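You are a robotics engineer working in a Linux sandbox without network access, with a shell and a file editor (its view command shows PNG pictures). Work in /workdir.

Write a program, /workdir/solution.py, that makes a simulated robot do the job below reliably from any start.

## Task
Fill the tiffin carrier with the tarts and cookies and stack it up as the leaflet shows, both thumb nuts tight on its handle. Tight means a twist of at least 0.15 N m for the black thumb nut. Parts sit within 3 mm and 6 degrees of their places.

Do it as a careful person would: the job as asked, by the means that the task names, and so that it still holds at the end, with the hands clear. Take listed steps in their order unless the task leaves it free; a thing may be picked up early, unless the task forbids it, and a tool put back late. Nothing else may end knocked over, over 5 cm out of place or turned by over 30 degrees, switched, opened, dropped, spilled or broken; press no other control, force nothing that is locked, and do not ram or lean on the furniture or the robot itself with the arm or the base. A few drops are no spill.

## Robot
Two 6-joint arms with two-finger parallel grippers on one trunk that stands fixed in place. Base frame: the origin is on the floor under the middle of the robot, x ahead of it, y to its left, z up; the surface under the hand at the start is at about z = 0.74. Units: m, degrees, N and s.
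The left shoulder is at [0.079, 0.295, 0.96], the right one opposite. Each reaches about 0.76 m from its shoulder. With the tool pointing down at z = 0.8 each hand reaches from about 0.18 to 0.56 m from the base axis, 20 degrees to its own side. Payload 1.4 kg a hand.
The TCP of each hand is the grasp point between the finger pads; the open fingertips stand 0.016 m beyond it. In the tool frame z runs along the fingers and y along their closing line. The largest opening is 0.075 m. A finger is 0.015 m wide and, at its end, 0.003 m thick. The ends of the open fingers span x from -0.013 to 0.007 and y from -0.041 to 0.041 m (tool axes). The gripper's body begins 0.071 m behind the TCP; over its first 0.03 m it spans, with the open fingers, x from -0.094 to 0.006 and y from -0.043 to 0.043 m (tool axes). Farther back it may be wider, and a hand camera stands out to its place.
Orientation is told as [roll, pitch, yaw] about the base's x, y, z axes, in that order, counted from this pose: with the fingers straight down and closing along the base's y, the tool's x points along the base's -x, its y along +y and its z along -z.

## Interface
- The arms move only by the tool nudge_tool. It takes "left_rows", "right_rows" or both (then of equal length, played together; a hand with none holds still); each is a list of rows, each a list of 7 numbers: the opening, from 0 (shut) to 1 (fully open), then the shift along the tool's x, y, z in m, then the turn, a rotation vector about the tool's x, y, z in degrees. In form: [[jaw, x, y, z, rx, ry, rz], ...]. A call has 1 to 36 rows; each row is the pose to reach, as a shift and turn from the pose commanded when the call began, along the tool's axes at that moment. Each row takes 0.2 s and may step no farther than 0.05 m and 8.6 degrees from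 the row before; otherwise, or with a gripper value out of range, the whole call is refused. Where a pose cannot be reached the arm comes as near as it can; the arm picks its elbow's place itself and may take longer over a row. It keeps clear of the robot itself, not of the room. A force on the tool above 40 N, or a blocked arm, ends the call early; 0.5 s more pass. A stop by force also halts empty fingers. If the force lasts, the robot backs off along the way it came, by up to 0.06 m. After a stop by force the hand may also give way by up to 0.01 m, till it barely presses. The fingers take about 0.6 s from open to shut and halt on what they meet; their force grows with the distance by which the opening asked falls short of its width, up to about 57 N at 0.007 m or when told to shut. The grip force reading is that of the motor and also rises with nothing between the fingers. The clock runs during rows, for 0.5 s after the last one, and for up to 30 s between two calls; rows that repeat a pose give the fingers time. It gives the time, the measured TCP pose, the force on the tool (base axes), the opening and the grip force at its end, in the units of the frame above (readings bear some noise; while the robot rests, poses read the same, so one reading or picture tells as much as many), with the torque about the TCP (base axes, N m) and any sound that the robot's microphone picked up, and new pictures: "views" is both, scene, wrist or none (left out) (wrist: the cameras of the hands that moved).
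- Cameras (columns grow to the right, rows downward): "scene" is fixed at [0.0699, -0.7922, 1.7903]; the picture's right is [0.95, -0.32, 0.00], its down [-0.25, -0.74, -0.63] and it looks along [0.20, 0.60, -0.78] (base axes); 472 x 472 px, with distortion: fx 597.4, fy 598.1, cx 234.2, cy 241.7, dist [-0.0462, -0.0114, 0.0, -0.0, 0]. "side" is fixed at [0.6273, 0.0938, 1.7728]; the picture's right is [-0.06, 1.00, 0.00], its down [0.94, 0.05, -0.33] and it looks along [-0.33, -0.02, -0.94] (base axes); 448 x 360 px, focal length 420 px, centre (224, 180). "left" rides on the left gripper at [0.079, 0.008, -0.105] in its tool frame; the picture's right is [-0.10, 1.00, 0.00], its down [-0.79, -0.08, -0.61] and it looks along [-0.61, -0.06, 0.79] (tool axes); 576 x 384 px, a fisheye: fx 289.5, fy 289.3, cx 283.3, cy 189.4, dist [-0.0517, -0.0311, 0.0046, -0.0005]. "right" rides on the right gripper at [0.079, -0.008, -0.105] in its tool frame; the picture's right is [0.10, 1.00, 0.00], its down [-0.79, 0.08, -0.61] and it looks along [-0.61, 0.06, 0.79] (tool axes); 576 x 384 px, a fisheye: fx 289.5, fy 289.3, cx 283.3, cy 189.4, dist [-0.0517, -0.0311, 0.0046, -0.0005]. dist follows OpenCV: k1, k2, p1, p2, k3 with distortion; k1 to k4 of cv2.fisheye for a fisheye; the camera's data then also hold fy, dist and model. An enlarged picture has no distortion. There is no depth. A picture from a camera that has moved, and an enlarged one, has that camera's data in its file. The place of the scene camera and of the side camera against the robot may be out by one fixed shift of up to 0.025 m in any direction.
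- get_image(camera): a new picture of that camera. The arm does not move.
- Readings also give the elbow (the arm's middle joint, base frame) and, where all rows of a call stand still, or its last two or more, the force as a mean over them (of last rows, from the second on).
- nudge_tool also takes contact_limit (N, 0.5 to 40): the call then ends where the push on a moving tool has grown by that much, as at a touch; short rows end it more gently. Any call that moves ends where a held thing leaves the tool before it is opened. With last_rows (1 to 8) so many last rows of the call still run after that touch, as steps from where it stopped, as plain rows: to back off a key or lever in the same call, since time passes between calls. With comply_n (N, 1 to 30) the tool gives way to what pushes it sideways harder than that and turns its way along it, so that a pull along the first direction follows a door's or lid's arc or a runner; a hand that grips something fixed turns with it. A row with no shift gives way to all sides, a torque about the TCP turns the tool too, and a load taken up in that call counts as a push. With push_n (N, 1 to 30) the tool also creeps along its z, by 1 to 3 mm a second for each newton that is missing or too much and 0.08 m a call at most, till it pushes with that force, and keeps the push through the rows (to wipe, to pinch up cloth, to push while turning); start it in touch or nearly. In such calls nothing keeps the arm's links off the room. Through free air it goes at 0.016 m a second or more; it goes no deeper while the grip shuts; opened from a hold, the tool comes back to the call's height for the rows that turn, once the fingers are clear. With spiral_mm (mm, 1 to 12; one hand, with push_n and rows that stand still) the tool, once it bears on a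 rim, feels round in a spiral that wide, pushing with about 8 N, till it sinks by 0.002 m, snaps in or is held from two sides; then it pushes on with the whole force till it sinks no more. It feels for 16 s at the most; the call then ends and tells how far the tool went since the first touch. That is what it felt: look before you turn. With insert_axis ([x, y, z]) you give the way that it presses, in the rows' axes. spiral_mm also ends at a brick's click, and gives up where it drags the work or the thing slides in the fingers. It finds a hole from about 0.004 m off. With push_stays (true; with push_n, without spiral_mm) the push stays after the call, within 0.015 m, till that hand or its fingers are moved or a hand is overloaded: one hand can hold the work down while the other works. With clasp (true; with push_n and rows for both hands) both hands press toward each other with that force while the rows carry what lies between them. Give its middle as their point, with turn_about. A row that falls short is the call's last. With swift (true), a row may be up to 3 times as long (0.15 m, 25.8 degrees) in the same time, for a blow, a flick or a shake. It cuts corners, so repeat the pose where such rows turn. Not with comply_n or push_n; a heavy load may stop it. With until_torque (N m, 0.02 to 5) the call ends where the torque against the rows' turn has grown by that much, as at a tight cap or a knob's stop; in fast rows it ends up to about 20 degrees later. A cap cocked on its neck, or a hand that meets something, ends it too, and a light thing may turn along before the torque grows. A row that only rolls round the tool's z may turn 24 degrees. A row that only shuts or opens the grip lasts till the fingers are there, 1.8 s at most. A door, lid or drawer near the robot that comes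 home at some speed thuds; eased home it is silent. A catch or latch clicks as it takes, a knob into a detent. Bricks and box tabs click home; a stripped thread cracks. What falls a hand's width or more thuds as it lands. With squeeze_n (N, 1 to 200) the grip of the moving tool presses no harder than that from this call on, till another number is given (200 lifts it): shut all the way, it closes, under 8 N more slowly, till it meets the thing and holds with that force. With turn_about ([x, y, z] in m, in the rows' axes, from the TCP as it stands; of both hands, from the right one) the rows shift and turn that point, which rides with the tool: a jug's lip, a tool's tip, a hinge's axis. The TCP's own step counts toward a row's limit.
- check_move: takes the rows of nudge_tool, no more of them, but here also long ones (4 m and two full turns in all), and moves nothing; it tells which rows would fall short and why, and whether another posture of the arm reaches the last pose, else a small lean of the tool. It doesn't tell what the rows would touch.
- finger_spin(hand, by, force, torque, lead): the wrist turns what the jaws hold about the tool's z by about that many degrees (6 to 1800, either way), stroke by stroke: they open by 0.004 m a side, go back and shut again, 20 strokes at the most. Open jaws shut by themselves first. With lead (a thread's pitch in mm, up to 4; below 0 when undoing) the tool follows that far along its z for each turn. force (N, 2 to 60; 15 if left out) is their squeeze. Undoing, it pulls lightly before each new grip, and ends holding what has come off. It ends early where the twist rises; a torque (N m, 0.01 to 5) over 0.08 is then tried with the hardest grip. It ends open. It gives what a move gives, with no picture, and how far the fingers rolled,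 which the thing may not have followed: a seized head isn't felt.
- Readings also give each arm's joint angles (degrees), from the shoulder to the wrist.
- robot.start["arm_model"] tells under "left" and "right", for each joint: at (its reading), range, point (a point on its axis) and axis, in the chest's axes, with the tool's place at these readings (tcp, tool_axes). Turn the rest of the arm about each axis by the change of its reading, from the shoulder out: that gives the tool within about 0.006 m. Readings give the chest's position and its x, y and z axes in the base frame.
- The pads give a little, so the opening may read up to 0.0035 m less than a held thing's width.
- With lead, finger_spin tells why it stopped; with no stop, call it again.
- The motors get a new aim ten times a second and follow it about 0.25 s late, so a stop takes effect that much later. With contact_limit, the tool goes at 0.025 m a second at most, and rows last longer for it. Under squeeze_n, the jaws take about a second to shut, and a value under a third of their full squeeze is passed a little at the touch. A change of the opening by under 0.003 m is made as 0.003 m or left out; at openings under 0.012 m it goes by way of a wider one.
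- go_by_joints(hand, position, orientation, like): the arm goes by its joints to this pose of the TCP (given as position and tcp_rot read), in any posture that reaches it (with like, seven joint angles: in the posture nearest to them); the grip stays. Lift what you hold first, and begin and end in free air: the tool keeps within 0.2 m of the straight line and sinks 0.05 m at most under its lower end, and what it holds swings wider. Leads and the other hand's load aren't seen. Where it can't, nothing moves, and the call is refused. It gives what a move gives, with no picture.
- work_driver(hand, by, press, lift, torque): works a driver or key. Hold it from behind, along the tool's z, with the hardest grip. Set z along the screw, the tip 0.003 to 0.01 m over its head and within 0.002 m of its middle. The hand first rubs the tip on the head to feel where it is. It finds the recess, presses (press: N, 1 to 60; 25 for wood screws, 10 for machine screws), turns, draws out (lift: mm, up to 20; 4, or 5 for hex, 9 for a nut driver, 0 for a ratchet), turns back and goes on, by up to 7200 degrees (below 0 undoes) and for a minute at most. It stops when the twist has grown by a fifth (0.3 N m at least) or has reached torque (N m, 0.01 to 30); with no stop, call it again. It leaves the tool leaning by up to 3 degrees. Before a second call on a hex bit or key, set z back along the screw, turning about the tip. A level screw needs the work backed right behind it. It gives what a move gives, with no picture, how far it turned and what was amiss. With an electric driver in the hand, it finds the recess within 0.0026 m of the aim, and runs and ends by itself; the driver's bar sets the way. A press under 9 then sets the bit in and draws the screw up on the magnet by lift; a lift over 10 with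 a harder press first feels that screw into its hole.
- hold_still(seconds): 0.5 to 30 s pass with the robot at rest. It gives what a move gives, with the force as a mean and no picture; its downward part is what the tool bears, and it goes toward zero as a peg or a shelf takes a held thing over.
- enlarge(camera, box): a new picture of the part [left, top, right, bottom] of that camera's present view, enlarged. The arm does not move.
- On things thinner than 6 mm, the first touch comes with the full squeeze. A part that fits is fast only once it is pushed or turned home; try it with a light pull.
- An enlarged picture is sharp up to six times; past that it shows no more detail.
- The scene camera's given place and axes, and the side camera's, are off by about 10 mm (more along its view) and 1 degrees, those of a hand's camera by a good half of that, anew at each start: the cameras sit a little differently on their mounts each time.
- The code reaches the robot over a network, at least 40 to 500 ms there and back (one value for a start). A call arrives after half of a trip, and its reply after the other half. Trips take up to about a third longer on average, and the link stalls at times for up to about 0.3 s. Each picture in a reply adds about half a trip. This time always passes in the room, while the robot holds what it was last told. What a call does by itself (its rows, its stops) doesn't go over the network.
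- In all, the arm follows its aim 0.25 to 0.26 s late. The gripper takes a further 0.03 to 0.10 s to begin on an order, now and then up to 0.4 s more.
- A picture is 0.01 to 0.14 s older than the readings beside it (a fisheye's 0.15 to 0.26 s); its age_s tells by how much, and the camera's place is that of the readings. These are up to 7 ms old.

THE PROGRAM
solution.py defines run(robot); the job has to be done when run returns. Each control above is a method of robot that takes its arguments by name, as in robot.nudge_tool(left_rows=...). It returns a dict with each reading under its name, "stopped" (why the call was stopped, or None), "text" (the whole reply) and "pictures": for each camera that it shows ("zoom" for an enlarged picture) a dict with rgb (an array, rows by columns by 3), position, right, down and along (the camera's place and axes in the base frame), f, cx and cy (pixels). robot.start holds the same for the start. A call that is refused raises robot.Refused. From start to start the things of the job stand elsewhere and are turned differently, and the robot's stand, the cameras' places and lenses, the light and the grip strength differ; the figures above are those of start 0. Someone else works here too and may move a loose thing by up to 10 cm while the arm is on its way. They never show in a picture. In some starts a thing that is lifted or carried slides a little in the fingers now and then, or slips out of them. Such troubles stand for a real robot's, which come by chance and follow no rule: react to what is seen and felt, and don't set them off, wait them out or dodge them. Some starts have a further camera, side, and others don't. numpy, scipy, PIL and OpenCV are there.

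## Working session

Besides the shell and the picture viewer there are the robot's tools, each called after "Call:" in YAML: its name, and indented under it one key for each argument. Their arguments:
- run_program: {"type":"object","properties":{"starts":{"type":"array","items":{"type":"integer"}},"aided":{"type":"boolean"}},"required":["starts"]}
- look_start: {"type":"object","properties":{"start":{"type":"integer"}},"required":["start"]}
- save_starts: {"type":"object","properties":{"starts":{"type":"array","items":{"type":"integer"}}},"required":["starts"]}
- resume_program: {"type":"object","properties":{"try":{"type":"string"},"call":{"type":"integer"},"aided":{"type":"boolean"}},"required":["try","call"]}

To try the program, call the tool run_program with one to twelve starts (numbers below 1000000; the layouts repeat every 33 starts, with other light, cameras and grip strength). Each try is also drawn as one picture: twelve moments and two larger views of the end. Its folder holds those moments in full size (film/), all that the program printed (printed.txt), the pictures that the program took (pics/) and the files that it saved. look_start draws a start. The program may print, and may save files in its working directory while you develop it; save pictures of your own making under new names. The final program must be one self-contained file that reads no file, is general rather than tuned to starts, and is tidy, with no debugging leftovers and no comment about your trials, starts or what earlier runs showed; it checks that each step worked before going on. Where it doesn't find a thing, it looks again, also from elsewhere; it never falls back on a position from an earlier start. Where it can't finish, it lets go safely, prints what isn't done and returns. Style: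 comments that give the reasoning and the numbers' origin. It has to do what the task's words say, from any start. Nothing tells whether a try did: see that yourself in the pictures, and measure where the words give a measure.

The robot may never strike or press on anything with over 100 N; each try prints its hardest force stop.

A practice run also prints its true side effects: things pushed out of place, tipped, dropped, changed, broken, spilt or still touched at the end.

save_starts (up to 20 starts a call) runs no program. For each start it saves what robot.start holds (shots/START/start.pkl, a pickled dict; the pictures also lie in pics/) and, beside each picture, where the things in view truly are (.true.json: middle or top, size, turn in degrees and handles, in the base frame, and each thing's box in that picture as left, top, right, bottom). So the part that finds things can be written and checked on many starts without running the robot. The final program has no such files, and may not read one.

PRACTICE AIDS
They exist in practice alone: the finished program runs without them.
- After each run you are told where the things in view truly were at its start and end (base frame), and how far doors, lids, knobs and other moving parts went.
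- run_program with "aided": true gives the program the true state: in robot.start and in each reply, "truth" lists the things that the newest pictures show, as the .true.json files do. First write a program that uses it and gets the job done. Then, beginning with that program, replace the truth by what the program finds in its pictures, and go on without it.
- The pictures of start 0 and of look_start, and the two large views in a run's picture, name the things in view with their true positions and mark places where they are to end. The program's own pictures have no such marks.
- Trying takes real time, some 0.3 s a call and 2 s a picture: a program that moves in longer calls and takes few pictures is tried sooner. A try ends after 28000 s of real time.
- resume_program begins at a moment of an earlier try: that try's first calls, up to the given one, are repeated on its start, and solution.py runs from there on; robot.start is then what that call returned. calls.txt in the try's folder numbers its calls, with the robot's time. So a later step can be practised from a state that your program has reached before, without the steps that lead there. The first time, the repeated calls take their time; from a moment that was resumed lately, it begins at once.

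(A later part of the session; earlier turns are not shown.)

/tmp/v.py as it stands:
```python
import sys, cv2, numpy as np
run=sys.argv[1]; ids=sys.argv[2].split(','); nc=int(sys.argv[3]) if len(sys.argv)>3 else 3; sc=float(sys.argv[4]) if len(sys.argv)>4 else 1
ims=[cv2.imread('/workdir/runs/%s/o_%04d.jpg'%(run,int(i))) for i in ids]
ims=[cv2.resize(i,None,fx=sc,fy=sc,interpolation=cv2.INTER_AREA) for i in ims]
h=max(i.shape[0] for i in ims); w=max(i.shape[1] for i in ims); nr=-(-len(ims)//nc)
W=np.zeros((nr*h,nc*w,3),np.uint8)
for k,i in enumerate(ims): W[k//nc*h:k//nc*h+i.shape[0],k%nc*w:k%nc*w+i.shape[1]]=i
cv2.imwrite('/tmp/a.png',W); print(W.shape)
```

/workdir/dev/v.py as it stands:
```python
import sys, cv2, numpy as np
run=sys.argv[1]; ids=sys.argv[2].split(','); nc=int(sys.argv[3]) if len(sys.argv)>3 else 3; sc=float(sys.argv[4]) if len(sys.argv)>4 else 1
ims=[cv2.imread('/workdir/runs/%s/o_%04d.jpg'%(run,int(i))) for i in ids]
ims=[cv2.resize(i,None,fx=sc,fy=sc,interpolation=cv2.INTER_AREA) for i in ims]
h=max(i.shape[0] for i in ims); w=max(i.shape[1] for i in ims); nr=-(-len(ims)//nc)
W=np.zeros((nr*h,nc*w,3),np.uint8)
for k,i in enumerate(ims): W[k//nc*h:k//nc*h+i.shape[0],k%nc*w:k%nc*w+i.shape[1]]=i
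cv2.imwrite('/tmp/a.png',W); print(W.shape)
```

```bash
cd /workdir; cat dev/hook1.py; cat dev/top.py; cat dev/x15.py; ls runs/047_start102 | head -20; wc -l runs/047_start102/log.txt
```

```text
# ---- development only: logging and checkpoints ----
import os, glob, builtins
VERBOSE = False
RESUME = None
LOG = open('log.txt', 'w')
def log(*a): builtins.print(*a, file=LOG); LOG.flush()
_print = builtins.print
def print(*a, **k): log(*a)
def f1(x): return ' '.join('%.1f' % v for v in np.ravel(x))
CUR = {}
def make(robot):
    if RESUME:
        J, n, start = pickle.load(open(RESUME, 'rb')); spy = Spy(robot, start, n)
        for a in J.arms: a.robot = spy; a.take(robot.start)
    else:
        J = Job(Spy(robot))
    CUR['J'] = J; return J
def checkpoint(J):
    spy = J.arms[0].robot; keep = [(a.robot, a.reply) for a in J.arms]
    for a in J.arms: a.robot = None; a.reply = None
    try: open('ck_%04d.pkl' % spy.n, 'wb').write(dumps((J, spy.n, spy.start)))
    finally:
        for a, (r, q) in zip(J.arms, keep): a.robot = r; a.reply = q
import io, sys, types
_mod = types.ModuleType('sol'); sys.modules['sol'] = _mod
for _k, _c in list(globals().items()):
    if isinstance(_c, type) and _c.__module__ == Thing.__module__ and _k != 'Thing': _c.__module__ = 'sol'; setattr(_mod, _k, _c)
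Thing.__module__ = 'sol'; _mod.Thing = Thing
dumps = pickle.dumps
def N(): return CUR['J'].arms[0].robot.n
_fit = fit
def fit(thing, views, spread, others=(), steps=None, blur=0.7 * MM):
    T, s = _fit(thing, views, spread, others, steps, blur); CUR['fit'] = T, s; return T, s
_refit = refit
def refit(thing, view, spread, steps, others=()):
    T0 = thing.T; ok = _refit(thing, view, spread, steps, others); T, s = CUR['fit']
    log('   %d fit %s %.2f d %s%s' % (N(), thing.name, s, f1(d6(T0, T)), '' if ok else '  FAILED'))
    tr = CUR['J'].arms[0].robot.last.get('truth'); C = CUR['J'].carrier
    if tr and thing.kind == 'pastry':
        tr = tr['things'] if isinstance(tr, dict) else tr
        base = [t for t in tr if 'base' in t['name']]; m = apply(T, [0, 0, .0107])
        if base: CUR['base'] = np.array(base[0]['centre']) - [0, 0, .063]
        if 'base' in CUR and norm(m[:2] - pos(C.T)[:2]) < .07:
            e = min(((m - pos(C.T)) - (np.array(t['centre']) - CUR['base']) for t in tr), key=norm); w = unit(m - view.eye)
            log('        vs truth %s along %.1f' % (f1(e * 1000), e @ w * 1000))
    view.drawn = getattr(view, 'drawn', []) + [thing.at(T)]
    overlay(view, view.drawn[-3:], '%04d' % N())
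    return ok
_examine = examine
def examine(thing, view, others=()):
    t0 = time.time(); r = _examine(thing, view, others); overlay(view, [r[0]], '%04d' % N())
    d = dict(view.__dict__, arm=types.SimpleNamespace(table_tint=view.arm.table_tint), edge_maps={}, log=None, drawn=[])
    open('e_%04d_%d.pkl' % (N(), len(glob.glob('e_%04d*' % N()))), 'wb').write(dumps((thing, d, others, r)))
    log('   %d examine %s doubt %.2f -> %s lean %.0f score %.2f lead %.2f d %s (%.1fs)' % (N(), thing.name, thing.doubt, r[0].name, lean(r[0].T), r[1], r[2], f1((r[0].middle - thing.middle) * 1000), time.time() - t0)); return r
def wrap_method(cls, name, before=None, after=None):
    f = getattr(cls, name)
    def g(s, *a, **k):
        if before: before(s, *a, **k)
        t0 = time.time(); r = f(s, *a, **k); CUR['dt'] = time.time() - t0
        if after: after(s, r, *a, **k)
        return r
    setattr(cls, name, g)
_follow = Arm.follow
def follow(a, path, *p, **k):
    r = _follow(a, path, *p, **k); d = d6(path[-1] @ shift(*TIP), a.T @ shift(*TIP))
    CALLS.write('      follow %s off %s\n' % ('shake' if k.get('shake') else '', f1(d))); return r
Arm.follow = follow
def yt(T): return 'yaw %.0f tilt %.0f' % (heading(np.cross(T[:3, 1], UP)), math.degrees(math.atan2(T[:3, 2] @ unit(np.cross(T[:3, 1], UP)), -T[2, 2])))
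wrap_method(Handler, 'pick', lambda s, t, m: log(' %d pick %s at %s lean %.0f %s cost %.1f %s -> %s' % (N(), t.name, f1(pos(t.T) * 1000), lean(t.T), m.arm.side, m.cost, yt(m.start @ m.grasp.T), m.end is not None and '%s lean %.0f %s' % (f1(pos(m.end) * 1000), lean(m.end), yt(m.end @ m.grasp.T)))))
wrap_method(Arm, 'grip', None, lambda a, r, o, *p, **k: log('   %d grip %.1f -> %.1f F %.1f' % (N(), o * 1000, a.width * 1000, a.reply[a.side + '_grip_force'])))
wrap_method(Handler, 'refit_load', None, lambda s, r, a, v, *p, **k: log('      in hand', f1(d6(inv(a.grasp.T), a.held))))
wrap_method(Stacker, 'misses', None, lambda s, r, t, p: log('      misses', f1(r * 1000)))
def inside_truth(J):
    tr = J.arms[0].robot.last.get('truth')
    if not tr: return ''
    tr = tr['things'] if isinstance(tr, dict) else tr
    base = [t for t in tr if 'base' in t['name']]
    if not base: return 'no base of %d' % len(tr)
    B = inv(flat(base[0]['centre'], base[0]['yaw'])); P = [apply(B, t['centre']) * 1000 for t in tr if 'tart' in t['name'] or 'cookie' in t['name']]
    return 'TRUE base %s %s offs %s' % (base[0]['centre'][:2], base[0]['yaw'], f1([norm(abs(p[:2]) - 22.3) for p in P if norm(p[:2]) < 55]))
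wrap_method(Fastener, 'look_at_nut', None, lambda s, r, a, o: log('      nut %s %.2f carrier %s %s' % (o.side, s.nuts[o] * 1000, f1(p6(s.carrier.T)), inside_truth(s))))
wrap_method(Stacker, 'look_at_work', None, lambda s, r, a: a.load.kind != 'pastry' and log('      ', inside_truth(s)))
wrap_method(Job, 'stroke_poses', None, lambda s, r, a, m: CUR.__setitem__('stroke', '%s %s .. %s' % (a.side, yt(r[0]), yt(r[-1]))))
wrap_method(Job, 'straddle', None, lambda s, r, a, *m: log('    stroke', CUR['stroke']))
_tw = Job.twist
def twist(arm): r = _tw(arm); log('      twist %s %.3f w %.1f %s F %s' % (arm.side, r, arm.width * 1000, yt(arm.T), f1(arm.reply[arm.side + '_ft_force']))); return r
Job.twist = staticmethod(twist)
wrap_method(Room, 'take_stock', None, lambda s, r, f: log(' stock', f1(p6(s.carrier.T)[[0, 1, 5]]), '; '.join('%s %s %.2f' % (t.name, f1(pos(t.T) * 1000), t.doubt) for t in s.loose)))
wrap_method(Handler, 'let_go', lambda s, a: a.load.kind == 'pastry' and s.in_carrier(a.load) and log('      SET %s %s %s' % (a.load.name, f1(pos(inv(s.carrier.T) @ a.load.T) * 1000), yt(a.T))))
wrap_method(Job, 'put_in', None, lambda s, r, *a: s.filling and log('      AFTER', f1(pos(s.filling[-1]) * 1000)))
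exec(open('/workdir/dev/plan.py').read().split("if __name__")[0])
def top(J):
    im = np.full((*GROUND.shape[:2], 3), 90, np.uint8); im[J.bare] = 170; im[J.board] = (170, 120, 60)
    for b in J.clutter[J.clutter[:, 2] > .77]: cv2.circle(im, tuple(int(c) for c in cell_of(b[:2])[::-1]), 3, (20, 20, 20), -1)
    for t in J.things():
        if t.doubt < SURE or not t.small: im[footprint([t], 0)] = (255, 255, 255) if t is J.carrier else (255, 0, 0) if t.small else (0, 90, 255)
    for x in (.3, .4, .5, .6): im[cell_of([x, 0])[0], ::4] = 0
    im[::4, cell_of([.3, 0])[1]] = 0
    return np.ascontiguousarray(im[10:340, 20:560][::-1, ::-1])
for _n in ('put_in', 'stack', 'review', 'start_nut', 'run_down', 'seat_base', 'first_survey', 'recover', 'tighten'):
    wrap_method(Job, _n, (lambda n: lambda s, *a, **k: (checkpoint(s) if n != 'first_survey' else 0, log('=====', n, [x for x in a if isinstance(x, str)], N())))(_n))
wrap_method(Job, 'review', None, lambda s, r, *a: log('   filling', ' | '.join(f1(pos(T) * 1000) for T in s.filling), ' off:', ' | '.join(f1(pos(inv(s.carrier.T) @ t.T) * 1000) for t in s.loose if s.in_carrier(t))))
def print(*a, **k):
    log(*a)
    if str(a[0]).startswith(('Setback', 'Not done', 'The carrier')): _print(N(), *a)
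def run(robot):
    job, troubles = make(robot), (Failed, robot.Refused)
    if globals().get('BEFORE'): BEFORE(job)
    job.do(troubles)
    job.withdraw(troubles)
    undone = [words for words, _ in job.open_steps()]
    print("Not done: %s." % ", ".join(undone) if undone else "The carrier is filled and stacked, and both nuts are tight.")
calls.log
calls.txt
ck_0042.pkl
ck_0085.pkl
ck_0129.pkl
ck_0197.pkl
ck_0234.pkl
ck_0270.pkl
ck_0299.pkl
ck_0309.pkl
ck_0389.pkl
ck_0433.pkl
ck_0477.pkl
ck_0518.pkl
ck_0549.pkl
ck_0558.pkl
ck_0632.pkl
ck_0672.pkl
ck_0712.pkl
ck_0751.pkl
1387 runs/047_start102/log.txt
```

```bash
cd /workdir; cat dev/top.py dev/x15.py dev/ed.py| head -60; grep -n "=====\|Setback" runs/047_start102/log.txt | cut -c1-120 | head -70
```

```text
exec(open('/workdir/dev/plan.py').read().split("if __name__")[0])
def top(J):
    im = np.full((*GROUND.shape[:2], 3), 90, np.uint8); im[J.bare] = 170; im[J.board] = (170, 120, 60)
    for b in J.clutter[J.clutter[:, 2] > .77]: cv2.circle(im, tuple(int(c) for c in cell_of(b[:2])[::-1]), 3, (20, 20, 20), -1)
    for t in J.things():
        if t.doubt < SURE or not t.small: im[footprint([t], 0)] = (255, 255, 255) if t is J.carrier else (255, 0, 0) if t.small else (0, 90, 255)
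    for x in (.3, .4, .5, .6): im[cell_of([x, 0])[0], ::4] = 0
    im[::4, cell_of([.3, 0])[1]] = 0
    return np.ascontiguousarray(im[10:340, 20:560][::-1, ::-1])
for _n in ('put_in', 'stack', 'review', 'start_nut', 'run_down', 'seat_base', 'first_survey', 'recover', 'tighten'):
    wrap_method(Job, _n, (lambda n: lambda s, *a, **k: (checkpoint(s) if n != 'first_survey' else 0, log('=====', n, [x for x in a if isinstance(x, str)], N())))(_n))
wrap_method(Job, 'review', None, lambda s, r, *a: log('   filling', ' | '.join(f1(pos(T) * 1000) for T in s.filling), ' off:', ' | '.join(f1(pos(inv(s.carrier.T) @ t.T) * 1000) for t in s.loose if s.in_carrier(t))))
def print(*a, **k):
    log(*a)
    if str(a[0]).startswith(('Setback', 'Not done', 'The carrier')): _print(N(), *a)
def run(robot):
    job, troubles = make(robot), (Failed, robot.Refused)
    if globals().get('BEFORE'): BEFORE(job)
    job.do(troubles)
    job.withdraw(troubles)
    undone = [words for words, _ in job.open_steps()]
    print("Not done: %s." % ", ".join(undone) if undone else "The carrier is filled and stacked, and both nuts are tight.")
def sub(fn, a, b, n=1):
    fn='/workdir/'+fn; s=open(fn).read(); assert s.count(a)>=1, (fn,a); assert n==0 or s.count(a)==1, ('many',fn,a); open(fn,'w').write(s.replace(a,b))
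def between(fn, a, b, new):
    fn='/workdir/'+fn; s=open(fn).read(); i=s.index(a); j=s.index(b,i) if b else len(s); open(fn,'w').write(s[:i]+new+s[j:])
1:===== first_survey [] 0
3:===== seat_base [] 42
23:===== stack ['green'] 85
67:===== put_in ['pineapple'] 129
103:===== put_in ['pineapple'] 197
131:===== put_in ['pineapple'] 234
163:===== put_in ['pineapple'] 270
191:===== review [] 299
206:===== stack ['yellow'] 309
290:===== put_in ['chocolate'] 389
322:===== put_in ['chocolate'] 433
354:===== put_in ['chocolate'] 477
382:===== put_in ['chocolate'] 518
406:===== review [] 549
421:===== stack ['pink'] 558
510:===== put_in ['cashew'] 632
538:===== put_in ['cashew'] 672
570:===== put_in ['cashew'] 712
602:===== put_in ['cashew'] 751
634:===== review [] 793
649:===== put_in ['cashew'] 802
686:===== put_in ['cashew'] 842
707:Setback with the four cashew pastries: the carrier is not at its place.
708:===== recover [] 870
717:===== review [] 922
730:===== put_in ['cashew'] 930
767:===== put_in ['cashew'] 973
777:Setback with the four cashew pastries: the carrier is not at its place.
778:===== recover [] 986
780:===== review [] 1028
793:===== put_in ['cashew'] 1036
814:Setback with the four cashew pastries: the carrier is not at its place.
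815:===== recover [] 1060
824:===== review [] 1105
835:===== put_in ['cashew'] 1113
864:===== put_in ['cashew'] 1142
885:Setback with the four cashew pastries: the carrier is not at its place.
886:===== recover [] 1165
895:===== review [] 1216
904:===== put_in ['cashew'] 1224
936:===== put_in ['cashew'] 1269
976:Setback with the four cashew pastries: the cashew could not be taken.
977:===== recover [] 1427
979:===== review [] 1470
990:===== put_in ['cashew'] 1478
1022:===== put_in ['cashew'] 1523
1055:===== review [] 1581
1070:===== stack ['lid'] 1590
1129:===== stack ['handle'] 1654
1163:===== start_nut [] 1689
1201:===== start_nut [] 1728
1244:===== run_down [] 1778
1339:===== tighten [] 2036
```

```bash
cd /workdir; sed -n 421,512p runs/047_start102/log.txt | cut -c1-150
```

```text
===== stack ['pink'] 558
 558 pick pink at 731.7 321.9 740.0 lean 0 left cost 2.4 yaw -19 tilt 42 -> 472.5 -6.6 813.3 lean 0 yaw 25 tilt 42
   564 fit pink 0.62 d 1.9 0.8 4.1 0.1 -0.4 0.3
   567 fit pink 0.53 d -0.0 -0.1 -0.3 0.1 -0.1 0.3
   571 grip 0.0 -> 2.0 F 58.0
   574 fit pink 0.63 d 0.8 1.2 -0.5 0.4 0.5 -0.4
      in hand 2.4 -0.0 0.6 0.2 0.7 0.5
   578 fit base 0.70 d 1.8 -1.5 2.0 -0.6 0.1 0.5
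   578 fit pink 0.66 d 0.0 0.0 0.0 -0.1 -0.1 1.1
      in hand 2.3 0.0 0.6 -0.4 0.7 -0.4
       TRUE base [0.474, -0.002] -64.0 offs 2.3 0.9 0.8 1.2 2.2 1.2 1.1 0.9
   582 fit base 0.71 d -1.0 -1.0 0.2 -0.5 0.1 0.3
   582 fit pink 0.67 d -0.0 0.0 -0.1 0.0 0.1 1.6
      in hand 2.4 0.1 0.6 -1.5 0.7 -1.5
       TRUE base [0.474, -0.002] -64.0 offs 2.3 0.9 0.8 1.2 2.2 1.2 1.1 0.9
      misses -0.8 -0.7 3.0 -0.8 2.7 3.1
   585 fit base 0.71 d 0.5 0.7 0.3 -0.4 0.1 0.1
   585 fit pink 0.67 d 0.0 0.0 0.1 -0.0 0.0 1.0
      in hand 2.3 0.1 0.6 -2.2 0.7 -2.3
       TRUE base [0.474, -0.002] -64.0 offs 2.3 0.9 0.8 1.2 2.2 1.2 1.1 0.9
      misses -0.0 -1.8 2.6 -0.0 0.6 2.7
   589 fit base 0.71 d 0.0 -0.2 0.1 -0.5 0.1 0.0
   589 fit pink 0.66 d 0.3 0.1 -0.0 0.1 -0.1 -0.8
      in hand 2.2 0.0 0.8 -1.6 0.6 -1.7
       TRUE base [0.474, -0.002] -64.0 offs 2.3 0.9 0.8 1.2 2.2 1.2 1.1 0.9
      misses 0.4 0.9 3.6 0.4 -0.8 4.0
   591 fit base 0.72 d -0.4 -0.1 -0.8 -0.5 0.2 -0.0
   591 fit pink 0.68 d -0.3 -0.1 -0.0 -0.0 0.1 -0.4
      in hand 2.4 0.1 0.6 -1.4 0.7 -1.4
       TRUE base [0.474, -0.002] -64.0 offs 2.3 0.9 0.8 1.2 2.2 1.2 1.1 0.9
      misses 1.2 1.3 -2.1 1.1 -1.4 -0.6
   597 fit base 0.71 d 0.3 0.1 0.5 -0.5 0.1 -0.1
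   597 fit pink 0.67 d 0.1 0.1 -0.0 -0.0 0.0 -0.3
      in hand 2.3 0.1 0.7 -1.2 0.7 -1.2
       TRUE base [0.474, -0.002] -64.0 offs 2.3 0.9 0.8 1.2 2.2 1.2 1.1 0.9
      misses 0.7 -0.1 3.6 0.7 -0.6 3.7
   601 fit base 0.70 d 0.3 0.3 0.1 -0.4 0.1 0.1
   601 fit pink 0.68 d -0.2 -0.3 0.1 -0.1 0.0 2.3
      in hand 2.5 -0.0 0.5 -2.7 0.8 -2.9
       TRUE base [0.474, -0.002] -64.0 offs 2.3 0.9 0.8 1.2 2.2 1.2 1.1 0.9
      misses -0.3 -2.8 2.2 -0.4 2.4 2.3
   604 fit base 0.71 d -0.1 -0.1 -0.2 -0.5 0.1 -0.1
   604 fit pink 0.67 d 0.2 0.2 -0.1 0.1 0.0 -0.3
      in hand 2.3 0.0 0.7 -2.5 0.8 -2.7
       TRUE base [0.474, -0.002] -64.0 offs 2.3 0.9 0.8 1.2 2.2 1.2 1.1 0.9
      misses 0.0 1.1 2.9 0.0 0.4 2.5
   606 fit base 0.72 d -0.5 -0.6 -0.4 -0.5 0.1 0.0
   606 fit pink 0.68 d -0.0 -0.0 -0.0 -0.0 -0.0 0.5
      in hand 2.4 0.0 0.7 -2.9 0.8 -3.1
       TRUE base [0.474, -0.002] -64.0 offs 2.3 0.9 0.8 1.2 2.2 1.2 1.1 0.9
      misses -0.0 0.6 -3.2 -0.0 0.9 -2.7
   608 fit base 0.72 d -0.3 -0.2 0.2 -0.5 0.1 0.1
   608 fit pink 0.69 d 0.1 0.1 -0.0 0.0 -0.1 0.3
      in hand 2.3 0.1 0.8 -3.1 0.7 -3.3
       TRUE base [0.474, -0.002] -64.0 offs 2.3 0.9 0.8 1.2 2.2 1.2 1.1 0.9
      misses 0.1 0.5 -5.2 0.1 1.3 -4.5
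   613 fit base 0.71 d 0.2 0.1 -0.1 -0.5 0.1 -0.2
   613 fit pink 0.66 d 0.1 0.1 -0.0 -0.0 0.1 0.2
      in hand 2.2 0.1 0.9 -3.2 0.7 -3.4
       TRUE base [0.474, -0.002] -64.0 offs 2.3 0.9 0.8 1.2 2.2 1.2 1.1 0.9
      misses 0.3 -1.3 3.0 0.3 -0.4 3.2
   617 fit base 0.71 d 0.3 0.4 0.3 -0.5 0.1 0.1
   617 fit pink 0.67 d -0.1 -0.0 -0.0 0.0 0.1 1.5
      in hand 2.3 0.1 0.8 -4.3 0.8 -4.5
       TRUE base [0.474, -0.002] -64.0 offs 2.3 0.9 0.8 1.2 2.2 1.2 1.1 0.9
      misses 0.0 -1.9 1.1 0.0 0.8 0.6
   621 fit base 0.70 d 0.2 0.1 -0.2 -0.5 0.1 -0.0
   621 fit pink 0.65 d 0.1 0.0 0.0 -0.0 -0.0 1.7
      in hand 2.2 0.1 0.8 -5.4 0.7 -5.8
       TRUE base [0.474, -0.002] -64.0 offs 2.3 0.9 0.8 1.2 2.2 1.2 1.1 0.9
      misses 0.2 -2.5 4.1 0.1 1.9 4.5
   624 fit base 0.72 d -0.2 0.4 -0.1 -0.5 0.1 0.1
   624 fit pink 0.68 d -0.2 -0.2 -0.1 0.1 0.1 0.3
      in hand 2.5 0.0 0.7 -5.6 0.8 -6.0
       TRUE base [0.474, -0.002] -64.0 offs 2.3 0.9 0.8 1.2 2.2 1.2 1.1 0.9
      misses 0.9 -2.6 -6.1 0.8 2.3 -5.8
   626 fit base 0.72 d -0.1 -0.2 -0.2 -0.5 0.1 -0.0
   626 fit pink 0.67 d 0.4 0.2 -0.0 0.1 -0.1 -0.2
      in hand 2.2 0.1 1.1 -5.5 0.7 -5.8
       TRUE base [0.474, -0.002] -64.0 offs 2.3 0.9 0.8 1.2 2.2 1.2 1.1 0.9
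      misses 1.6 -1.7 -7.0 1.6 2.7 -6.1
   628 fit base 0.73 d -0.2 0.6 -0.5 -0.7 0.4 -0.3
   628 fit pink 0.68 d -0.1 -0.1 0.1 -0.2 0.0 -0.7
      in hand 2.1 0.1 0.9 -4.9 0.8 -5.4
       TRUE base [0.474, -0.002] -64.0 offs 2.3 0.9 0.8 1.2 2.2 1.2 1.1 0.9
   630 grip 11.0 -> 11.0 F 0.1
   632 fit base 0.58 d 0.7 -0.3 -1.0 0.6 -0.4 -0.1
   632 fit base 0.69 d -0.7 -0.5 1.3 -0.4 0.1 0.3
   632 fit pink 0.57 d -0.6 -1.0 0.6 -0.5 -0.2 -0.9
===== put_in ['cashew'] 632
 632 pick cashew at 692.9 -199.8 740.0 lean 0 right cost 16.3 yaw 15 tilt 42 -> 483.5 22.1 818.8 lean 1 yaw 71 tilt 41
   638 examine cashew doubt 0.04 -> cashew lean 1 score 0.64 lead 0.40 d -0.2 1.8 5.5 (1.0s)
```

```bash
cd /workdir; python dev/v.py 047_start102 564,574,585,632 2 0.9; sed -n 2p runs/047_start102/log.txt | cut -c1-900; ls runs/047_start102 | grep -v "^o_\|^ck_\|^e_"; cat runs/047_start102/printed.txt | tail -30 | cut -c1-220
```

```text
(1036, 1036, 3)
 stock 587.1 -16.5 87.8 yellow 446.1 146.9 740.0 0.00; green 439.9 322.1 740.0 0.00; pink 731.7 321.9 740.0 0.00; lid 633.8 162.4 740.0 0.00; handle 488.4 -2.3 740.0 0.00; nut 353.9 -213.5 740.0 0.02; chocolate 386.5 -81.4 740.0 0.01; chocolate 357.6 -154.3 740.0 0.04; nut 357.2 44.2 740.0 0.02; chocolate 365.6 -274.3 740.0 0.09; pineapple 730.4 -282.5 740.0 0.06; chocolate 374.3 -27.4 740.0 0.04; cashew 692.9 -199.8 740.0 0.04; pineapple 626.5 -186.3 748.0 0.14; cashew 468.8 -306.6 748.0 0.11; pineapple 547.0 -164.4 748.0 0.17; pineapple 494.4 -215.1 748.0 0.18; cashew 416.6 -191.9 748.0 0.11; cashew 563.3 -235.5 748.0 0.12; cashew 682.0 450.0 740.0 0.72; chocolate 602.0 546.0 740.0 0.28; cashew 700.0 600.0 740.0 0.30
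calls.log
calls.txt
film
film.png
log.txt
pics
printed.txt
solution.py
870 Setback with the four cashew pastries: the carrier is not at its place.
986 Setback with the four cashew pastries: the carrier is not at its place.
1060 Setback with the four cashew pastries: the carrier is not at its place.
1165 Setback with the four cashew pastries: the carrier is not at its place.
1427 Setback with the four cashew pastries: the cashew could not be taken.
2105 The carrier is filled and stacked, and both nuts are tight.
```

View /tmp/a.png

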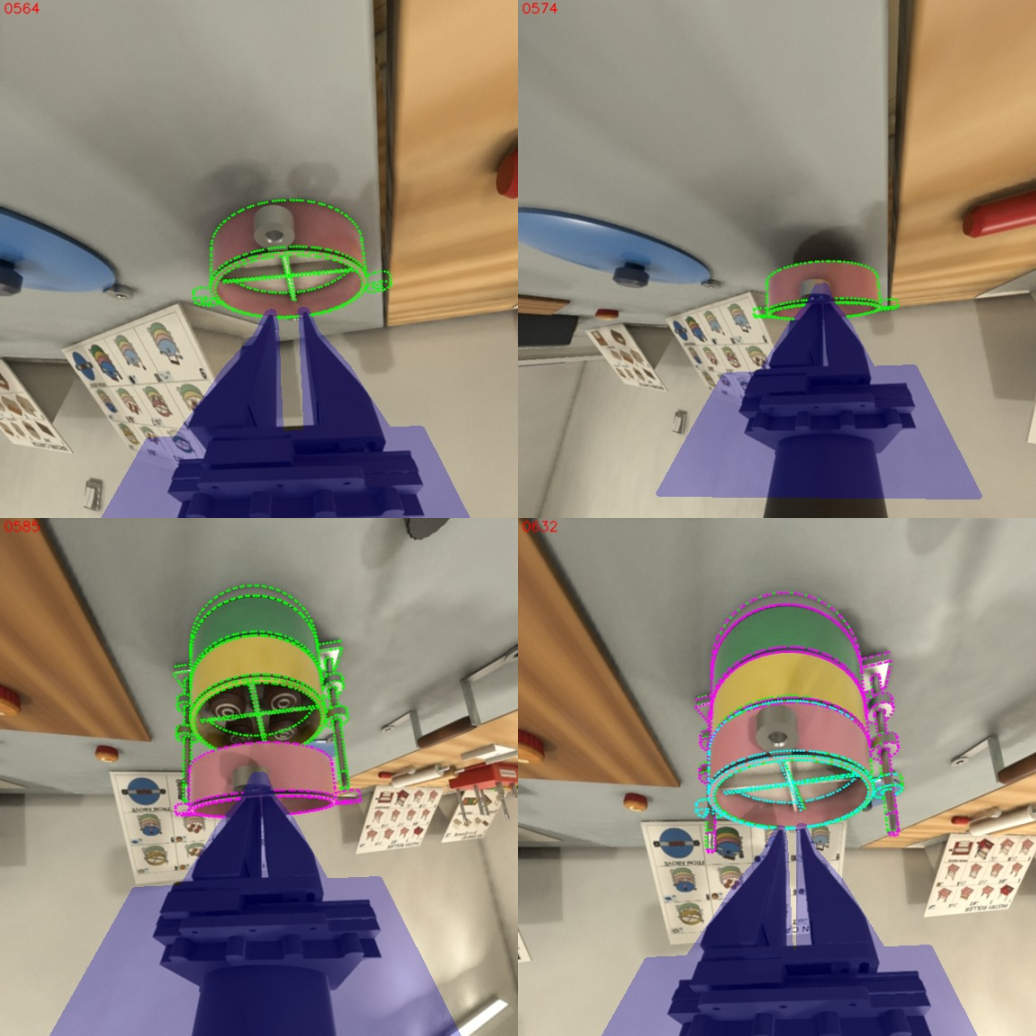

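```bash
cd /workdir; cat src/c_view.py; sed -n 1,215p src/b_shapes.py
```

```text
# ---------------------------------------------------------------------------------------------
# Pictures, and fitting shapes to their edges.
# ---------------------------------------------------------------------------------------------
def reported_camera(picture):
    T = shift(*picture["position"])
    axes = np.array([picture["right"], picture["down"], picture["along"]], float).T
    T[:3, :3] = Rotation.from_matrix(axes).as_matrix()
    return T


class View:
    """A picture of a hand's camera (plain fisheye or enlarged) with the camera's pose T."""

    def __init__(self, picture, T):
        self.rgb, self.T = np.asarray(picture["rgb"]), T
        self.f = np.array([picture["f"], picture.get("fy", picture["f"])])
        self.centre = np.array([picture["cx"], picture["cy"]]) - 0.5  # pixel middles at whole numbers
        self.dist = picture["dist"] if picture.get("model") == "fisheye" else None
        self.size = np.array(self.rgb.shape[1::-1])
        # On a log scale an edge is as strong in shade as in light.
        self.log = np.log(self.rgb.astype(np.float32) + 14)
        self.blocked = np.zeros(self.rgb.shape[:2], np.uint8)
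        self.edge_maps = {}

    @property
    def eye(self):
        return self.T[:3, 3]

    def bend(self, angle):
        t, k = np.minimum(angle, 1.35) ** 2, self.dist
        return 1 + t * (k[0] + t * (k[1] + t * (k[2] + t * k[3])))

    def project(self, points):
        v = (np.asarray(points) - self.eye) @ self.T[:3, :3]
        if self.dist is None:
            return v[..., :2] / np.maximum(v[..., 2:], 1e-4) * self.f + self.centre
        out = np.hypot(v[..., :1], v[..., 1:2]) + 1e-12
        angle = np.arctan2(out, v[..., 2:])
        return v[..., :2] / out * angle * self.bend(angle) * self.f + self.centre

    def rays(self, pixels):
        x = (np.asarray(pixels, float) - self.centre) / self.f
        if self.dist is None:
            v = unit(np.concatenate([x, np.ones_like(x[..., :1])], -1))
        else:
            angle = out = norm(x)[..., None] + 1e-12
            for _ in range(15):
                angle = out / self.bend(angle)
            v = np.concatenate([x / out * np.sin(angle), np.cos(angle)], -1)
        return v @ self.T[:3, :3].T

    def on_level(self, pixels, z):
        way = self.rays(pixels)
        return self.eye + way * (z - self.eye[2]) / np.minimum(way[..., 2:], -1e-3)

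    def shows(self, points, margin=3):
        """Which points are inside the picture and not behind the hand or the robot's beam."""
        u, way = self.project(points), self.eye - points
        ok = ((u > margin) & (u < self.size - 1 - margin)).all(-1)
        ok &= way @ self.T[:3, 2] < -0.5 * norm(way)  # the lens's rim is smeared
        for z in BEAM_LEVELS:
            ok &= (self.eye[2] < z) | (points[..., 2] > z) | (way[..., 0] * (z - points[..., 2]) > way[..., 2] * (BEAM_FACE - points[..., 0]))
        u = np.where(ok[..., None], u, 0).astype(int)
        return ok & (self.blocked[u[..., 1], u[..., 0]] == 0)

    def block(self, corners, grow=2):
        """Mark a convex thing as hiding what is behind it."""
        t = np.linspace(0, 0.5, 3)[:, None, None, None]
        P = (corners[:, None] * t + corners[None] * (1 - t)).reshape(-1, 3)
        outline = cv2.convexHull(np.clip(self.project(P), -4000, 4000).astype(np.int32))
        cv2.fillConvexPoly(self.blocked, outline, 1)
        cv2.polylines(self.blocked, [outline], True, 1, 2 * grow + 1)

    def sample(self, image, pixels):
        u = np.asarray(pixels, np.float32).reshape(len(pixels), -1, 2)
        out = cv2.remap(image, u[..., 0], u[..., 1], cv2.INTER_LINEAR, borderMode=cv2.BORDER_REPLICATE)
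        return out.reshape(pixels.shape[:-1] + image.shape[2:])

    def pixel_motion(self, points):
        """How each point's pixel moves per metre along x, y and z: N x 2 x 3."""
        u = self.project(points)
        return np.stack([(self.project(points + d) - u) / 1e-5 for d in np.eye(3) * 1e-5], -1)

    def edge_map(self, blur):
        """For 8 directions across an edge, how clearly (0 to 255) each pixel lies on such an edge."""
        blur = round(max(1.0, blur) * 2) / 2
        if blur not in self.edge_maps:
            smooth = cv2.GaussianBlur(self.log, (0, 0), blur)
            gx, gy = (cv2.Sobel(smooth, -1, *d) * (blur * 2.5 / 8) for d in ((1, 0), (0, 1)))
            xx, xy, yy = (gx * gx).sum(2), (gx * gy).sum(2), (gy * gy).sum(2)
            maps = []
            for a in np.arange(8) * np.pi / 8:
                c, s = math.cos(a), math.sin(a)
                across = np.maximum(xx * c * c + 2 * xy * c * s + yy * s * s, 0)
                along = np.maximum(xx + yy - across, 0)
                step = np.maximum(np.sqrt(across) - np.sqrt(along), 0)
                maps.append((255 * step / (step + 0.12) + 0.5).astype(np.uint8))
            self.edge_maps[blur] = np.array(maps)
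        return self.edge_maps[blur]

    def find_edges(self, pixels, normals, reach):
        """From each pixel, the distance along its normal to the likeliest edge, and how clear that is."""
        step = np.maximum(reach / 10, 0.5)[:, None]
        k = np.arange(-12, 13)
        tangents = normals[:, ::-1] * [1, -1]
        line_ = pixels[:, None] + (k * step)[..., None] * normals[:, None]
        profile = np.mean([self.sample(self.log, line_ + o * tangents[:, None]) for o in (-2, -1, 0, 1, 2)], 0)
        rise = norm(profile[:, 2:] - profile[:, :-2])
        inner = rise[:, 1:-1]
        clear = inner / (inner + 0.08) * ((inner > rise[:, :-2]) & (inner >= rise[:, 2:]))
        best = (clear * np.exp(-2 * (k[2:-2] * step / reach[:, None]) ** 2)).argmax(1)
        rows = np.arange(len(pixels))
        a, b, c = rise[rows, best], rise[rows, best + 1], rise[rows, best + 2]
        between = np.clip(0.5 * (a - c) / np.minimum(a - 2 * b + c, -1e-6), -0.5, 0.5)
        return (k[2:-2][best] + between) * step[:, 0], np.clip(clear[rows, best] * 1.5 - 0.3, 0, 1)


class Thing:
    def __init__(self, name, kind, T, shape=None):
        self.name, self.kind, self.T = name, kind, T
        self.shape = shape or SHAPES[kind]
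        self.doubt = 0.0  # how unlike its name it looked from afar
        self.small = kind in ("pastry", "nut")
        self.examined = not self.small  # whether its name and its way up are known

    def at(self, T):
        return Thing(self.name, self.kind, T, self.shape)

    @property
    def middle(self):
        return apply(self.T, self.shape.middle)

    def balls(self):
        return moved_balls(self.T, self.shape.balls)

    def corners(self, grow=0.0):
        return apply(self.T, grid(*zip(self.shape.low - grow, self.shape.high + grow)))

    def outline(self, view, others=(), spacing=3.0):
        """The edge points that the view shows, with their directions, in the thing's own frame."""
        eye = apply(inv(self.T), view.eye)
        X, along = self.shape.edges(eye)
        world = apply(self.T, X)
        keep = np.flatnonzero(view.shows(world))
        if len(keep):
            walked = np.cumsum(np.r_[0, np.minimum(norm(np.diff(view.project(world[keep]), axis=0)), spacing)])
            keep = keep[np.unique(walked // (spacing * 0.999), return_index=True)[1]]
            keep = keep[~self.shape.hides(X[keep], eye)]
        for other in others:
            keep = keep[~other.shape.hides(apply(inv(other.T), world[keep]), apply(inv(other.T), view.eye))]
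        return X[keep], along[keep]

    def outlines(self, views, others=()):
        found = [(view, self.outline(view, others)) for view in views]
        return [(view, outline) for view, outline in found if len(outline[0]) >= 4]


def project_outline(view, T, outline, pivot):
    """Pixels, normals, pixels per metre, and the pixels' motion (N x 2 x 6) as the thing moves about pivot."""
    X = apply(T, outline[0])
    motion = view.pixel_motion(X)
    tangents = unit(np.einsum("nij,nj->ni", motion, outline[1] @ T[:3, :3].T))
    normals = tangents[:, ::-1] * [-1, 1]
    turning = np.cross((X - pivot)[:, None], motion) * math.radians(1)
    scale = norm(np.einsum("nij,ni->nj", motion, normals))
    return view.project(X), normals, scale, np.concatenate([motion, turning], -1)


def edge_equations(view, T, outline, pivot, reach):
    """Weighted equations A d = b that pull an outline onto the edges within reach, and each point's support."""
    pixels, normals, scale, motion = project_outline(view, T, outline, pivot)
    reach_px = np.maximum(reach * scale, 1.5)
    offset, clear = view.find_edges(pixels, normals, reach_px)
    noise = 0.5 + 0.25 * MM * scale  # half a pixel, and a quarter mm for the shapes' sizes
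    weight = np.sqrt(clear / (1 + (offset / (0.4 * reach_px)) ** 2)) / noise
    support = clear * np.exp(-0.5 * (offset / noise) ** 2)
    return np.einsum("ni,nij->nj", normals, motion) * weight[:, None], offset * weight, support


def search(T, outlines, pivot, steps, blur, keep=3):
    """Of the candidate moves (rows of six) about pivot, the few that put the outlines best on edges, with their scores."""
    total, count = np.zeros(len(steps), np.float32), 0
    for view, outline in outlines:
        few = slice(None, None, 1 + len(outline[0]) // 260)
        pixels, normals, scale, motion = project_outline(view, T, (outline[0][few], outline[1][few]), pivot)
        maps = view.edge_map(blur * np.median(scale))
        direction = np.round(np.arctan2(normals[:, 1], normals[:, 0]) * 8 / np.pi).astype(int) % 8
        for i in range(0, len(steps), 1000):
            u = (steps[i:i + 1000] @ motion.reshape(-1, 6).T).reshape(-1, len(pixels), 2) + pixels + 0.5
            u = np.clip(u, 0, view.size - 1).astype(np.int32)
            total[i:i + 1000] += maps[direction, u[..., 1], u[..., 0]].sum(1) / 255
        count += len(pixels)
    best = []
    size = np.r_[1, 1, 1, [math.radians(0.05)] * 3]  # a degree moves a point 50 mm out by 0.9 mm
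    while len(best) < keep and total.max() > 0:
        best.append((steps[total.argmax()], total.max() / count))
        total[norm((steps - best[-1][0]) * size) < 4 * blur] = 0
    return best


def moved(T, pivot, d):
    """T after the move d about the point pivot."""
    return shift(*(pivot + d[:3])) @ turn(*d[3:]) @ shift(*-pivot) @ T


def refine(T, outlines, prior, spread, middle, reaches):
    """Pull a pose onto the edges; prior and spread say where it is expected and how surely."""
    support = np.zeros(1)
    for reach in reaches:
        pivot = apply(T, middle)
        parts = [edge_equations(view, T, outline, pivot, reach * MM) for view, outline in outlines]
        A, b, support = (np.concatenate(p) for p in zip(*parts))
        back = gap(T @ shift(*middle), prior @ shift(*middle))
        # Neighbouring points err alike, so four of them count as one.
        d = np.linalg.solve(A.T @ A / 4 + np.diag(1 / spread ** 2), A.T @ b / 4 + back / spread ** 2)
        T = moved(T, pivot, d)
    return T, float(support.mean())


def fit(thing, views, spread, others=(), steps=None, blur=0.7 * MM):
    """The thing's pose in these views and the share (0 to 1) of its outline that edges bear out.

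    spread holds the expected errors of thing.T (three shifts, three turns); steps are the moves to try first.
    """
    spread, middle = np.array(spread, float), thing.shape.middle
    seen = thing.outlines(views, others)
    if sum(len(o[0]) for _, o in seen) < 16:
        return thing.T, 0.0
    starts = [np.zeros(6)] + ([] if steps is None else [d for d, _ in search(thing.T, seen, thing.middle, steps, blur)])
    tries = [refine(moved(thing.T, thing.middle, d), seen, thing.T, spread, middle, (2, 1.4, 1)) for d in starts]
    T = max(tries, key=lambda t: t[1])[0]
    seen = thing.at(T).outlines(views, others)
    if not seen:
        return thing.T, 0.0
    return refine(T, seen, thing.T, spread, middle, (1.4, 1, 0.7, 0.7))


def steps_around(view, point, across, deep, step, yaw=0.0, yaw_step=1.5):
    """Candidate moves: fine across the line of sight, coarse along it, and turns about the vertical."""
    sight = unit(point - view.eye)
    right = unit(np.cross(sight, view.T[:3, 1]))
    g = grid(span(across, step), span(across, step), span(deep, 3 * step), span(yaw, yaw_step))
    return np.c_[g[:, :3] @ np.array([right, np.cross(sight, right), sight]), np.zeros((len(g), 2)), g[:, 3]]


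# ---------------------------------------------------------------------------------------------
# Shapes. All sizes were measured in enlarged pictures of the parts and are written in mm.
# A part's origin is the middle of its underside; its x axis runs through its two eyes.
# ---------------------------------------------------------------------------------------------
class Round:
    """A turned solid with the outline [(radius, z), ...]; bore makes it a tube."""

    def __init__(self, outline, bore=0.0, marks=(), rims=True):
        self.r, self.z = np.array(outline, float).T * MM
        self.bore = bore * MM
        self.circles = list(marks) + (list(outline) if rims else [])
        if bore:
            self.circles.append((bore, outline[-1][1]))

    def edges(self, eye):
        found = []
        for r, z in self.circles:
            a = np.linspace(0, 2 * np.pi, max(16, int(r * 4)), endpoint=False)
            c, s = np.cos(a), np.sin(a)
            found.append((np.c_[r * c, r * s, z + 0 * a] * MM, np.c_[-s, c, 0 * a]))
        for r0, r1, z0, z1 in zip(self.r, self.r[1:], self.z, self.z[1:]):
            # A cone's outline is the pair of lines whose tangent planes hold the eye.
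            cosine = (r0 + (r1 - r0) * (eye[2] - z0) / (z1 - z0)) / math.hypot(*eye[:2])
            if abs(cosine) < 1 and z1 - z0 > 2 * MM:
                for a in math.atan2(eye[1], eye[0]) + np.array([-1, 1]) * math.acos(cosine):
                    c, s = math.cos(a), math.sin(a)
                    found.append(line([r0 * c, r0 * s, z0], [r1 * c, r1 * s, z1]))
        return found

    def holds(self, points, skin):
        r, z = np.hypot(points[..., 0], points[..., 1]), points[..., 2]
        inside = (z > self.z[0] + skin) & (z < self.z[-1] - skin) & (r < np.interp(z, self.z, self.r) - skin)
        return inside & (r > self.bore + skin) if self.bore else inside

    def balls(self):
        """Rows of x, y, z, radius: small balls that fill the solid's surface."""
        ball = min(1.5 * MM if self.bore else 3 * MM, self.r.min(), (self.z[-1] - self.z[0]) / 2)
        rows = []
        for z in np.linspace(self.z[0] + ball, self.z[-1] - ball, 2 + int((self.z[-1] - self.z[0]) / (5 * MM))):
            r = np.interp(z, self.z, self.r) - ball
            lid = not self.bore and z > self.z[-1] - ball * 1.01
            for radius in np.arange(r, -1e-9, -7 * MM) if lid else [r]:
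                a = np.linspace(0, 2 * np.pi, 1 + int(radius * 1.4 / MM), endpoint=False)
                rows.append(np.c_[radius * np.cos(a), radius * np.sin(a), z + 0 * a])
        centres = np.concatenate(rows)
        return np.c_[centres, np.full(len(centres), ball)]


class Block:
    def __init__(self, x, y, z, drawn=(0, 1, 2)):
        self.low, self.high = np.sort(np.array([x, y, z], float) * MM).T
        self.drawn = drawn  # the axes along which its edges show

    def edges(self, eye):
        found = []
        for axis in self.drawn:
            for corner in grid(*[[self.low[k]] if k == axis else [self.low[k], self.high[k]] for k in range(3)]):
                found.append(line(corner, np.where(np.arange(3) == axis, self.high, corner)))
        return found

    def holds(self, points, skin):
        return ((points > self.low + skin) & (points < self.high - skin)).all(-1)

    def balls(self):
        ball = min(3 * MM, (self.high - self.low).min() / 2)
        centres = grid(*[np.linspace(a + ball, b - ball, 1 + math.ceil((b - a - 2 * ball) / (5 * MM) - 1e-6))
                         for a, b in zip(self.low, self.high)])
        return np.c_[centres, np.full(len(centres), ball)]


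class Placed:
    """A solid set at the pose T."""

    def __init__(self, solid, T):
        self.solid, self.T, self.back = solid, T, inv(T)

    def edges(self, eye):
        return [(apply(self.T, X), along @ self.T[:3, :3].T) for X, along in self.solid.edges(apply(self.back, eye))]

    def holds(self, points, skin):
        return self.solid.holds(apply(self.back, points), skin)

    def balls(self):
        return moved_balls(self.T, self.solid.balls())


def moved_balls(T, balls):
    return np.c_[apply(T, balls[:, :3]), balls[:, 3]]


def line(a, b):
    """Points about 1.5 mm apart between a and b, and the direction at each."""
    a, b = np.array(a, float), np.array(b, float)
    n = max(1, round(norm(b - a) / (1.5 * MM)))
    return a + ((np.arange(n) + 0.5) / n)[:, None] * (b - a), np.tile(unit(b - a), (n, 1))


class Shape:
    def __init__(self, *solids):
        self.solids = solids
        balls = [s.balls() for s in solids]
        self.bounds = [((b[:, 2] - b[:, 3]).min(), (b[:, 2] + b[:, 3]).max()) for b in balls]
        self.balls = np.concatenate(balls)
        self.low = (self.balls[:, :3] - self.balls[:, 3:]).min(0)
        self.high = (self.balls[:, :3] + self.balls[:, 3:]).max(0)
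        self.middle = (self.low + self.high) / 2
        self.radius = (norm(self.balls[:, :3] - self.middle) + self.balls[:, 3]).max()

    def edges(self, eye):
        found = [e for s in self.solids for e in s.edges(eye)]
        return np.concatenate([e[0] for e in found]), np.concatenate([e[1] for e in found])

    def hides(self, points, eye):
        """Which of the points the shape hides from the eye (all in the shape's frame)."""
        way = unit(eye - points)
        with np.errstate(divide="ignore", invalid="ignore"):
            t = (np.stack([self.low, self.high])[:, None] - points) / way
        first, last = np.maximum(t.min(0).max(1), 0.0), t.max(0).min(1)
        hidden = np.zeros(len(points), bool)
        near = np.flatnonzero(last > first)
        if len(near):
            # Short steps where the ray sets out, so that an edge is hidden by its own solid.
            steps = np.r_[0.7, 1.4, np.arange(2.5, (last - first)[near].max() / MM + 1, 1.6)] * MM
            P = points[near, None] + (first[near, None] + steps)[..., None] * way[near, None]
            for solid, (low, high) in zip(self.solids, self.bounds):
                ray, step = np.nonzero((P[..., 2] > low) & (P[..., 2] < high) & ~hidden[near, None])
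                hidden[near[ray[solid.holds(P[ray, step], 0.12 * MM)]]] = True
        return hidden


ROD_X, ROD_TOP = 66 * MM, 126 * MM
BASE_HEIGHT, TIER_HEIGHT, TIER_FLOOR = 8 * MM, 30 * MM, 4 * MM
BOARD_HEIGHT = 8 * MM
SIDES = (-1, 1)


def at_rods(solid):
    return [Placed(solid, shift(ROD_X * s)) for s in SIDES]


def eyes(z0, z1):
    return at_rods(Round([(9, z0), (9, z1)], bore=3.6))


SHAPES = {
    "base": Shape(Round([(56, 0), (56, 8)]),
                  *[Block((55 * s, 75 * s), (-10, 10), (0, 7), drawn=(0, 1)) for s in SIDES],
                  *at_rods(Round([(3, 7), (3, 124.6), (2, 126)], marks=[(3, 111.5)]))),
    "tier": Shape(Round([(56, 0), (56, 29.8)], bore=53, marks=[(56, 27), (53, 4)]),
                  Round([(54, 0), (54, 4)], rims=False),
                  Block((-53, 53), (-1.5, 1.5), (3, 13), drawn=(0,)),
                  Block((-1.5, 1.5), (-53, 53), (3, 13), drawn=(1,)), *eyes(21, 28.5)),
    "lid": Shape(Round([(56, 0), (56, 4)]), Round([(4, 3), (4, 15)], rims=False),
                 Round([(9.8, 14.4), (9.8, 24.5), (7, 28)]), *eyes(0, 7.5)),
    "handle": Shape(*[Block((26.5 * s, 58 * s), (-6.8, 6.8), (0, 3), drawn=(0,)) for s in SIDES],
                    *[Block((26.5 * s, 28.8 * s), (-6.8, 6.8), (0, 55.5), drawn=(1, 2)) for s in SIDES],
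                    Placed(Round([(7.5, -26), (9, -10), (9, 10), (7.5, 26)], rims=False), shift(z=49.5 * MM) @ turn(y=90)),
                    *eyes(0, 5.5)),
    "nut": Shape(Round([(8, 0), (8, 6.5)]), Round([(11.85, 6), (11.85, 17)], bore=3.2)),
    "pastry": Shape(Round([(13, 0), (14.9, 13.6), (13.1, 18.1), (8.4, 20.1)])),
    # The label printer is no part of the job, but it stands among the pastries. Its label sticks out in front.
    "printer": Shape(Block((-54, 54), (-60, 60), (0, 72)), Block((-88, -54), (-33, 33), (68, 72), drawn=())),
}

# The outline of one finger as its camera sees it: x, distance from the pad's face, z (tool axes).
FINGER_CORNERS = np.array([[5.7, 0, 13.5], [-4.7, 0, 13.2], [-17.8, 0.1, -1.3], [-48, 2.2, -34.5],
                           [5.8, 2.7, 14.3], [5.8, 7.7, -12.9], [5.8, 18.9, -39.7]]) * MM
FINGER_EDGES = ((0, 1), (1, 2), (2, 3), (4, 5), (5, 6), (0, 4))
# The finger in slices: z, its front and its thickness there. Its back is at x = 6 throughout.
FINGER_SLICES = ((16.3, -6, 2.8), (-10.4, -30, 7.7), (-35, -53, 18.2), (-50, -94, 22), (-72, -95, 28))
TIP = np.array([0.0, 0.0, 16 * MM])  # the middle between the fingertips
CAMERA = np.array([0.079, 0.0, -0.105])
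OPEN = 0.075
FAR = 0.02  # more room than this is as good as any


class Gripper:
    """The hand at one opening, as convex pieces in the tool frame."""
    known = {}

    @classmethod
    def at(cls, opening):
        key = round(opening / MM)
        if key not in cls.known:
            cls.known[key] = cls(key)
        return cls.known[key]

    def __init__(self, opening_mm):
        half = opening_mm / 2
        pieces = [[(x, s * (half + y), z) for z, front, thick in pair for x in (front, 6) for y in (0, thick)]
                  for s in SIDES for pair in zip(FINGER_SLICES, FINGER_SLICES[1:])]
        pieces.append(grid((-95, 6), (-47, 47), (-105, -68)))  # the racks that drive the fingers
        ring = np.radians(np.arange(0, 360, 45))
        pieces.append([(-44 + 33 * math.cos(a), 33 * math.sin(a), z) for a in ring for z in (-100, -230)])  # motors
        self.seen = [np.array(p, float) * MM for p in pieces[:-1]]
        pieces.append(grid((-20, 80), (-14, 14), (-127, -112)))  # the camera's stick
        pieces.append([(87 + x, y, -119 + z) for x, z in ((19, 0), (0, 19), (-19, 0), (0, -19)) for y in (-22, 22)])
        self.corners = np.concatenate([np.array(p, float) * MM for p in pieces])
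        faces = [np.unique(ConvexHull(np.array(p, float) * MM).equations.round(6), axis=0) for p in pieces]
        self.faces = np.concatenate(faces).astype(np.float32)
        self.middle, self.half = (self.corners.max(0) + self.corners.min(0)) / 2, np.ptp(self.corners, axis=0) / 2
        self.first_face = np.cumsum([0] + [len(f) for f in faces[:-1]])

    def clearance(self, T, balls):
        """The least distance, up to FAR, of the hand at pose T from the balls; it errs on the small side."""
        P = (balls[:, :3] - T[:3, 3]) @ T[:3, :3]
        near = (abs(P - self.middle) < self.half + FAR + balls[:, 3:]).all(1)
        outside = P[near].astype(np.float32) @ self.faces[:, :3].T + self.faces[:, 3]
        return (np.maximum.reduceat(outside, self.first_face, axis=1).min(1) - balls[near, 3]).min(initial=FAR)

    def lowest(self, T):
        """How low the hand may come at T, allowing for its tilt being off by 1.7 degrees."""
        return (T[..., 2, :3] @ self.corners.T - 0.03 * norm(self.corners - TIP)).min(-1) + T[..., 2, 3]
```

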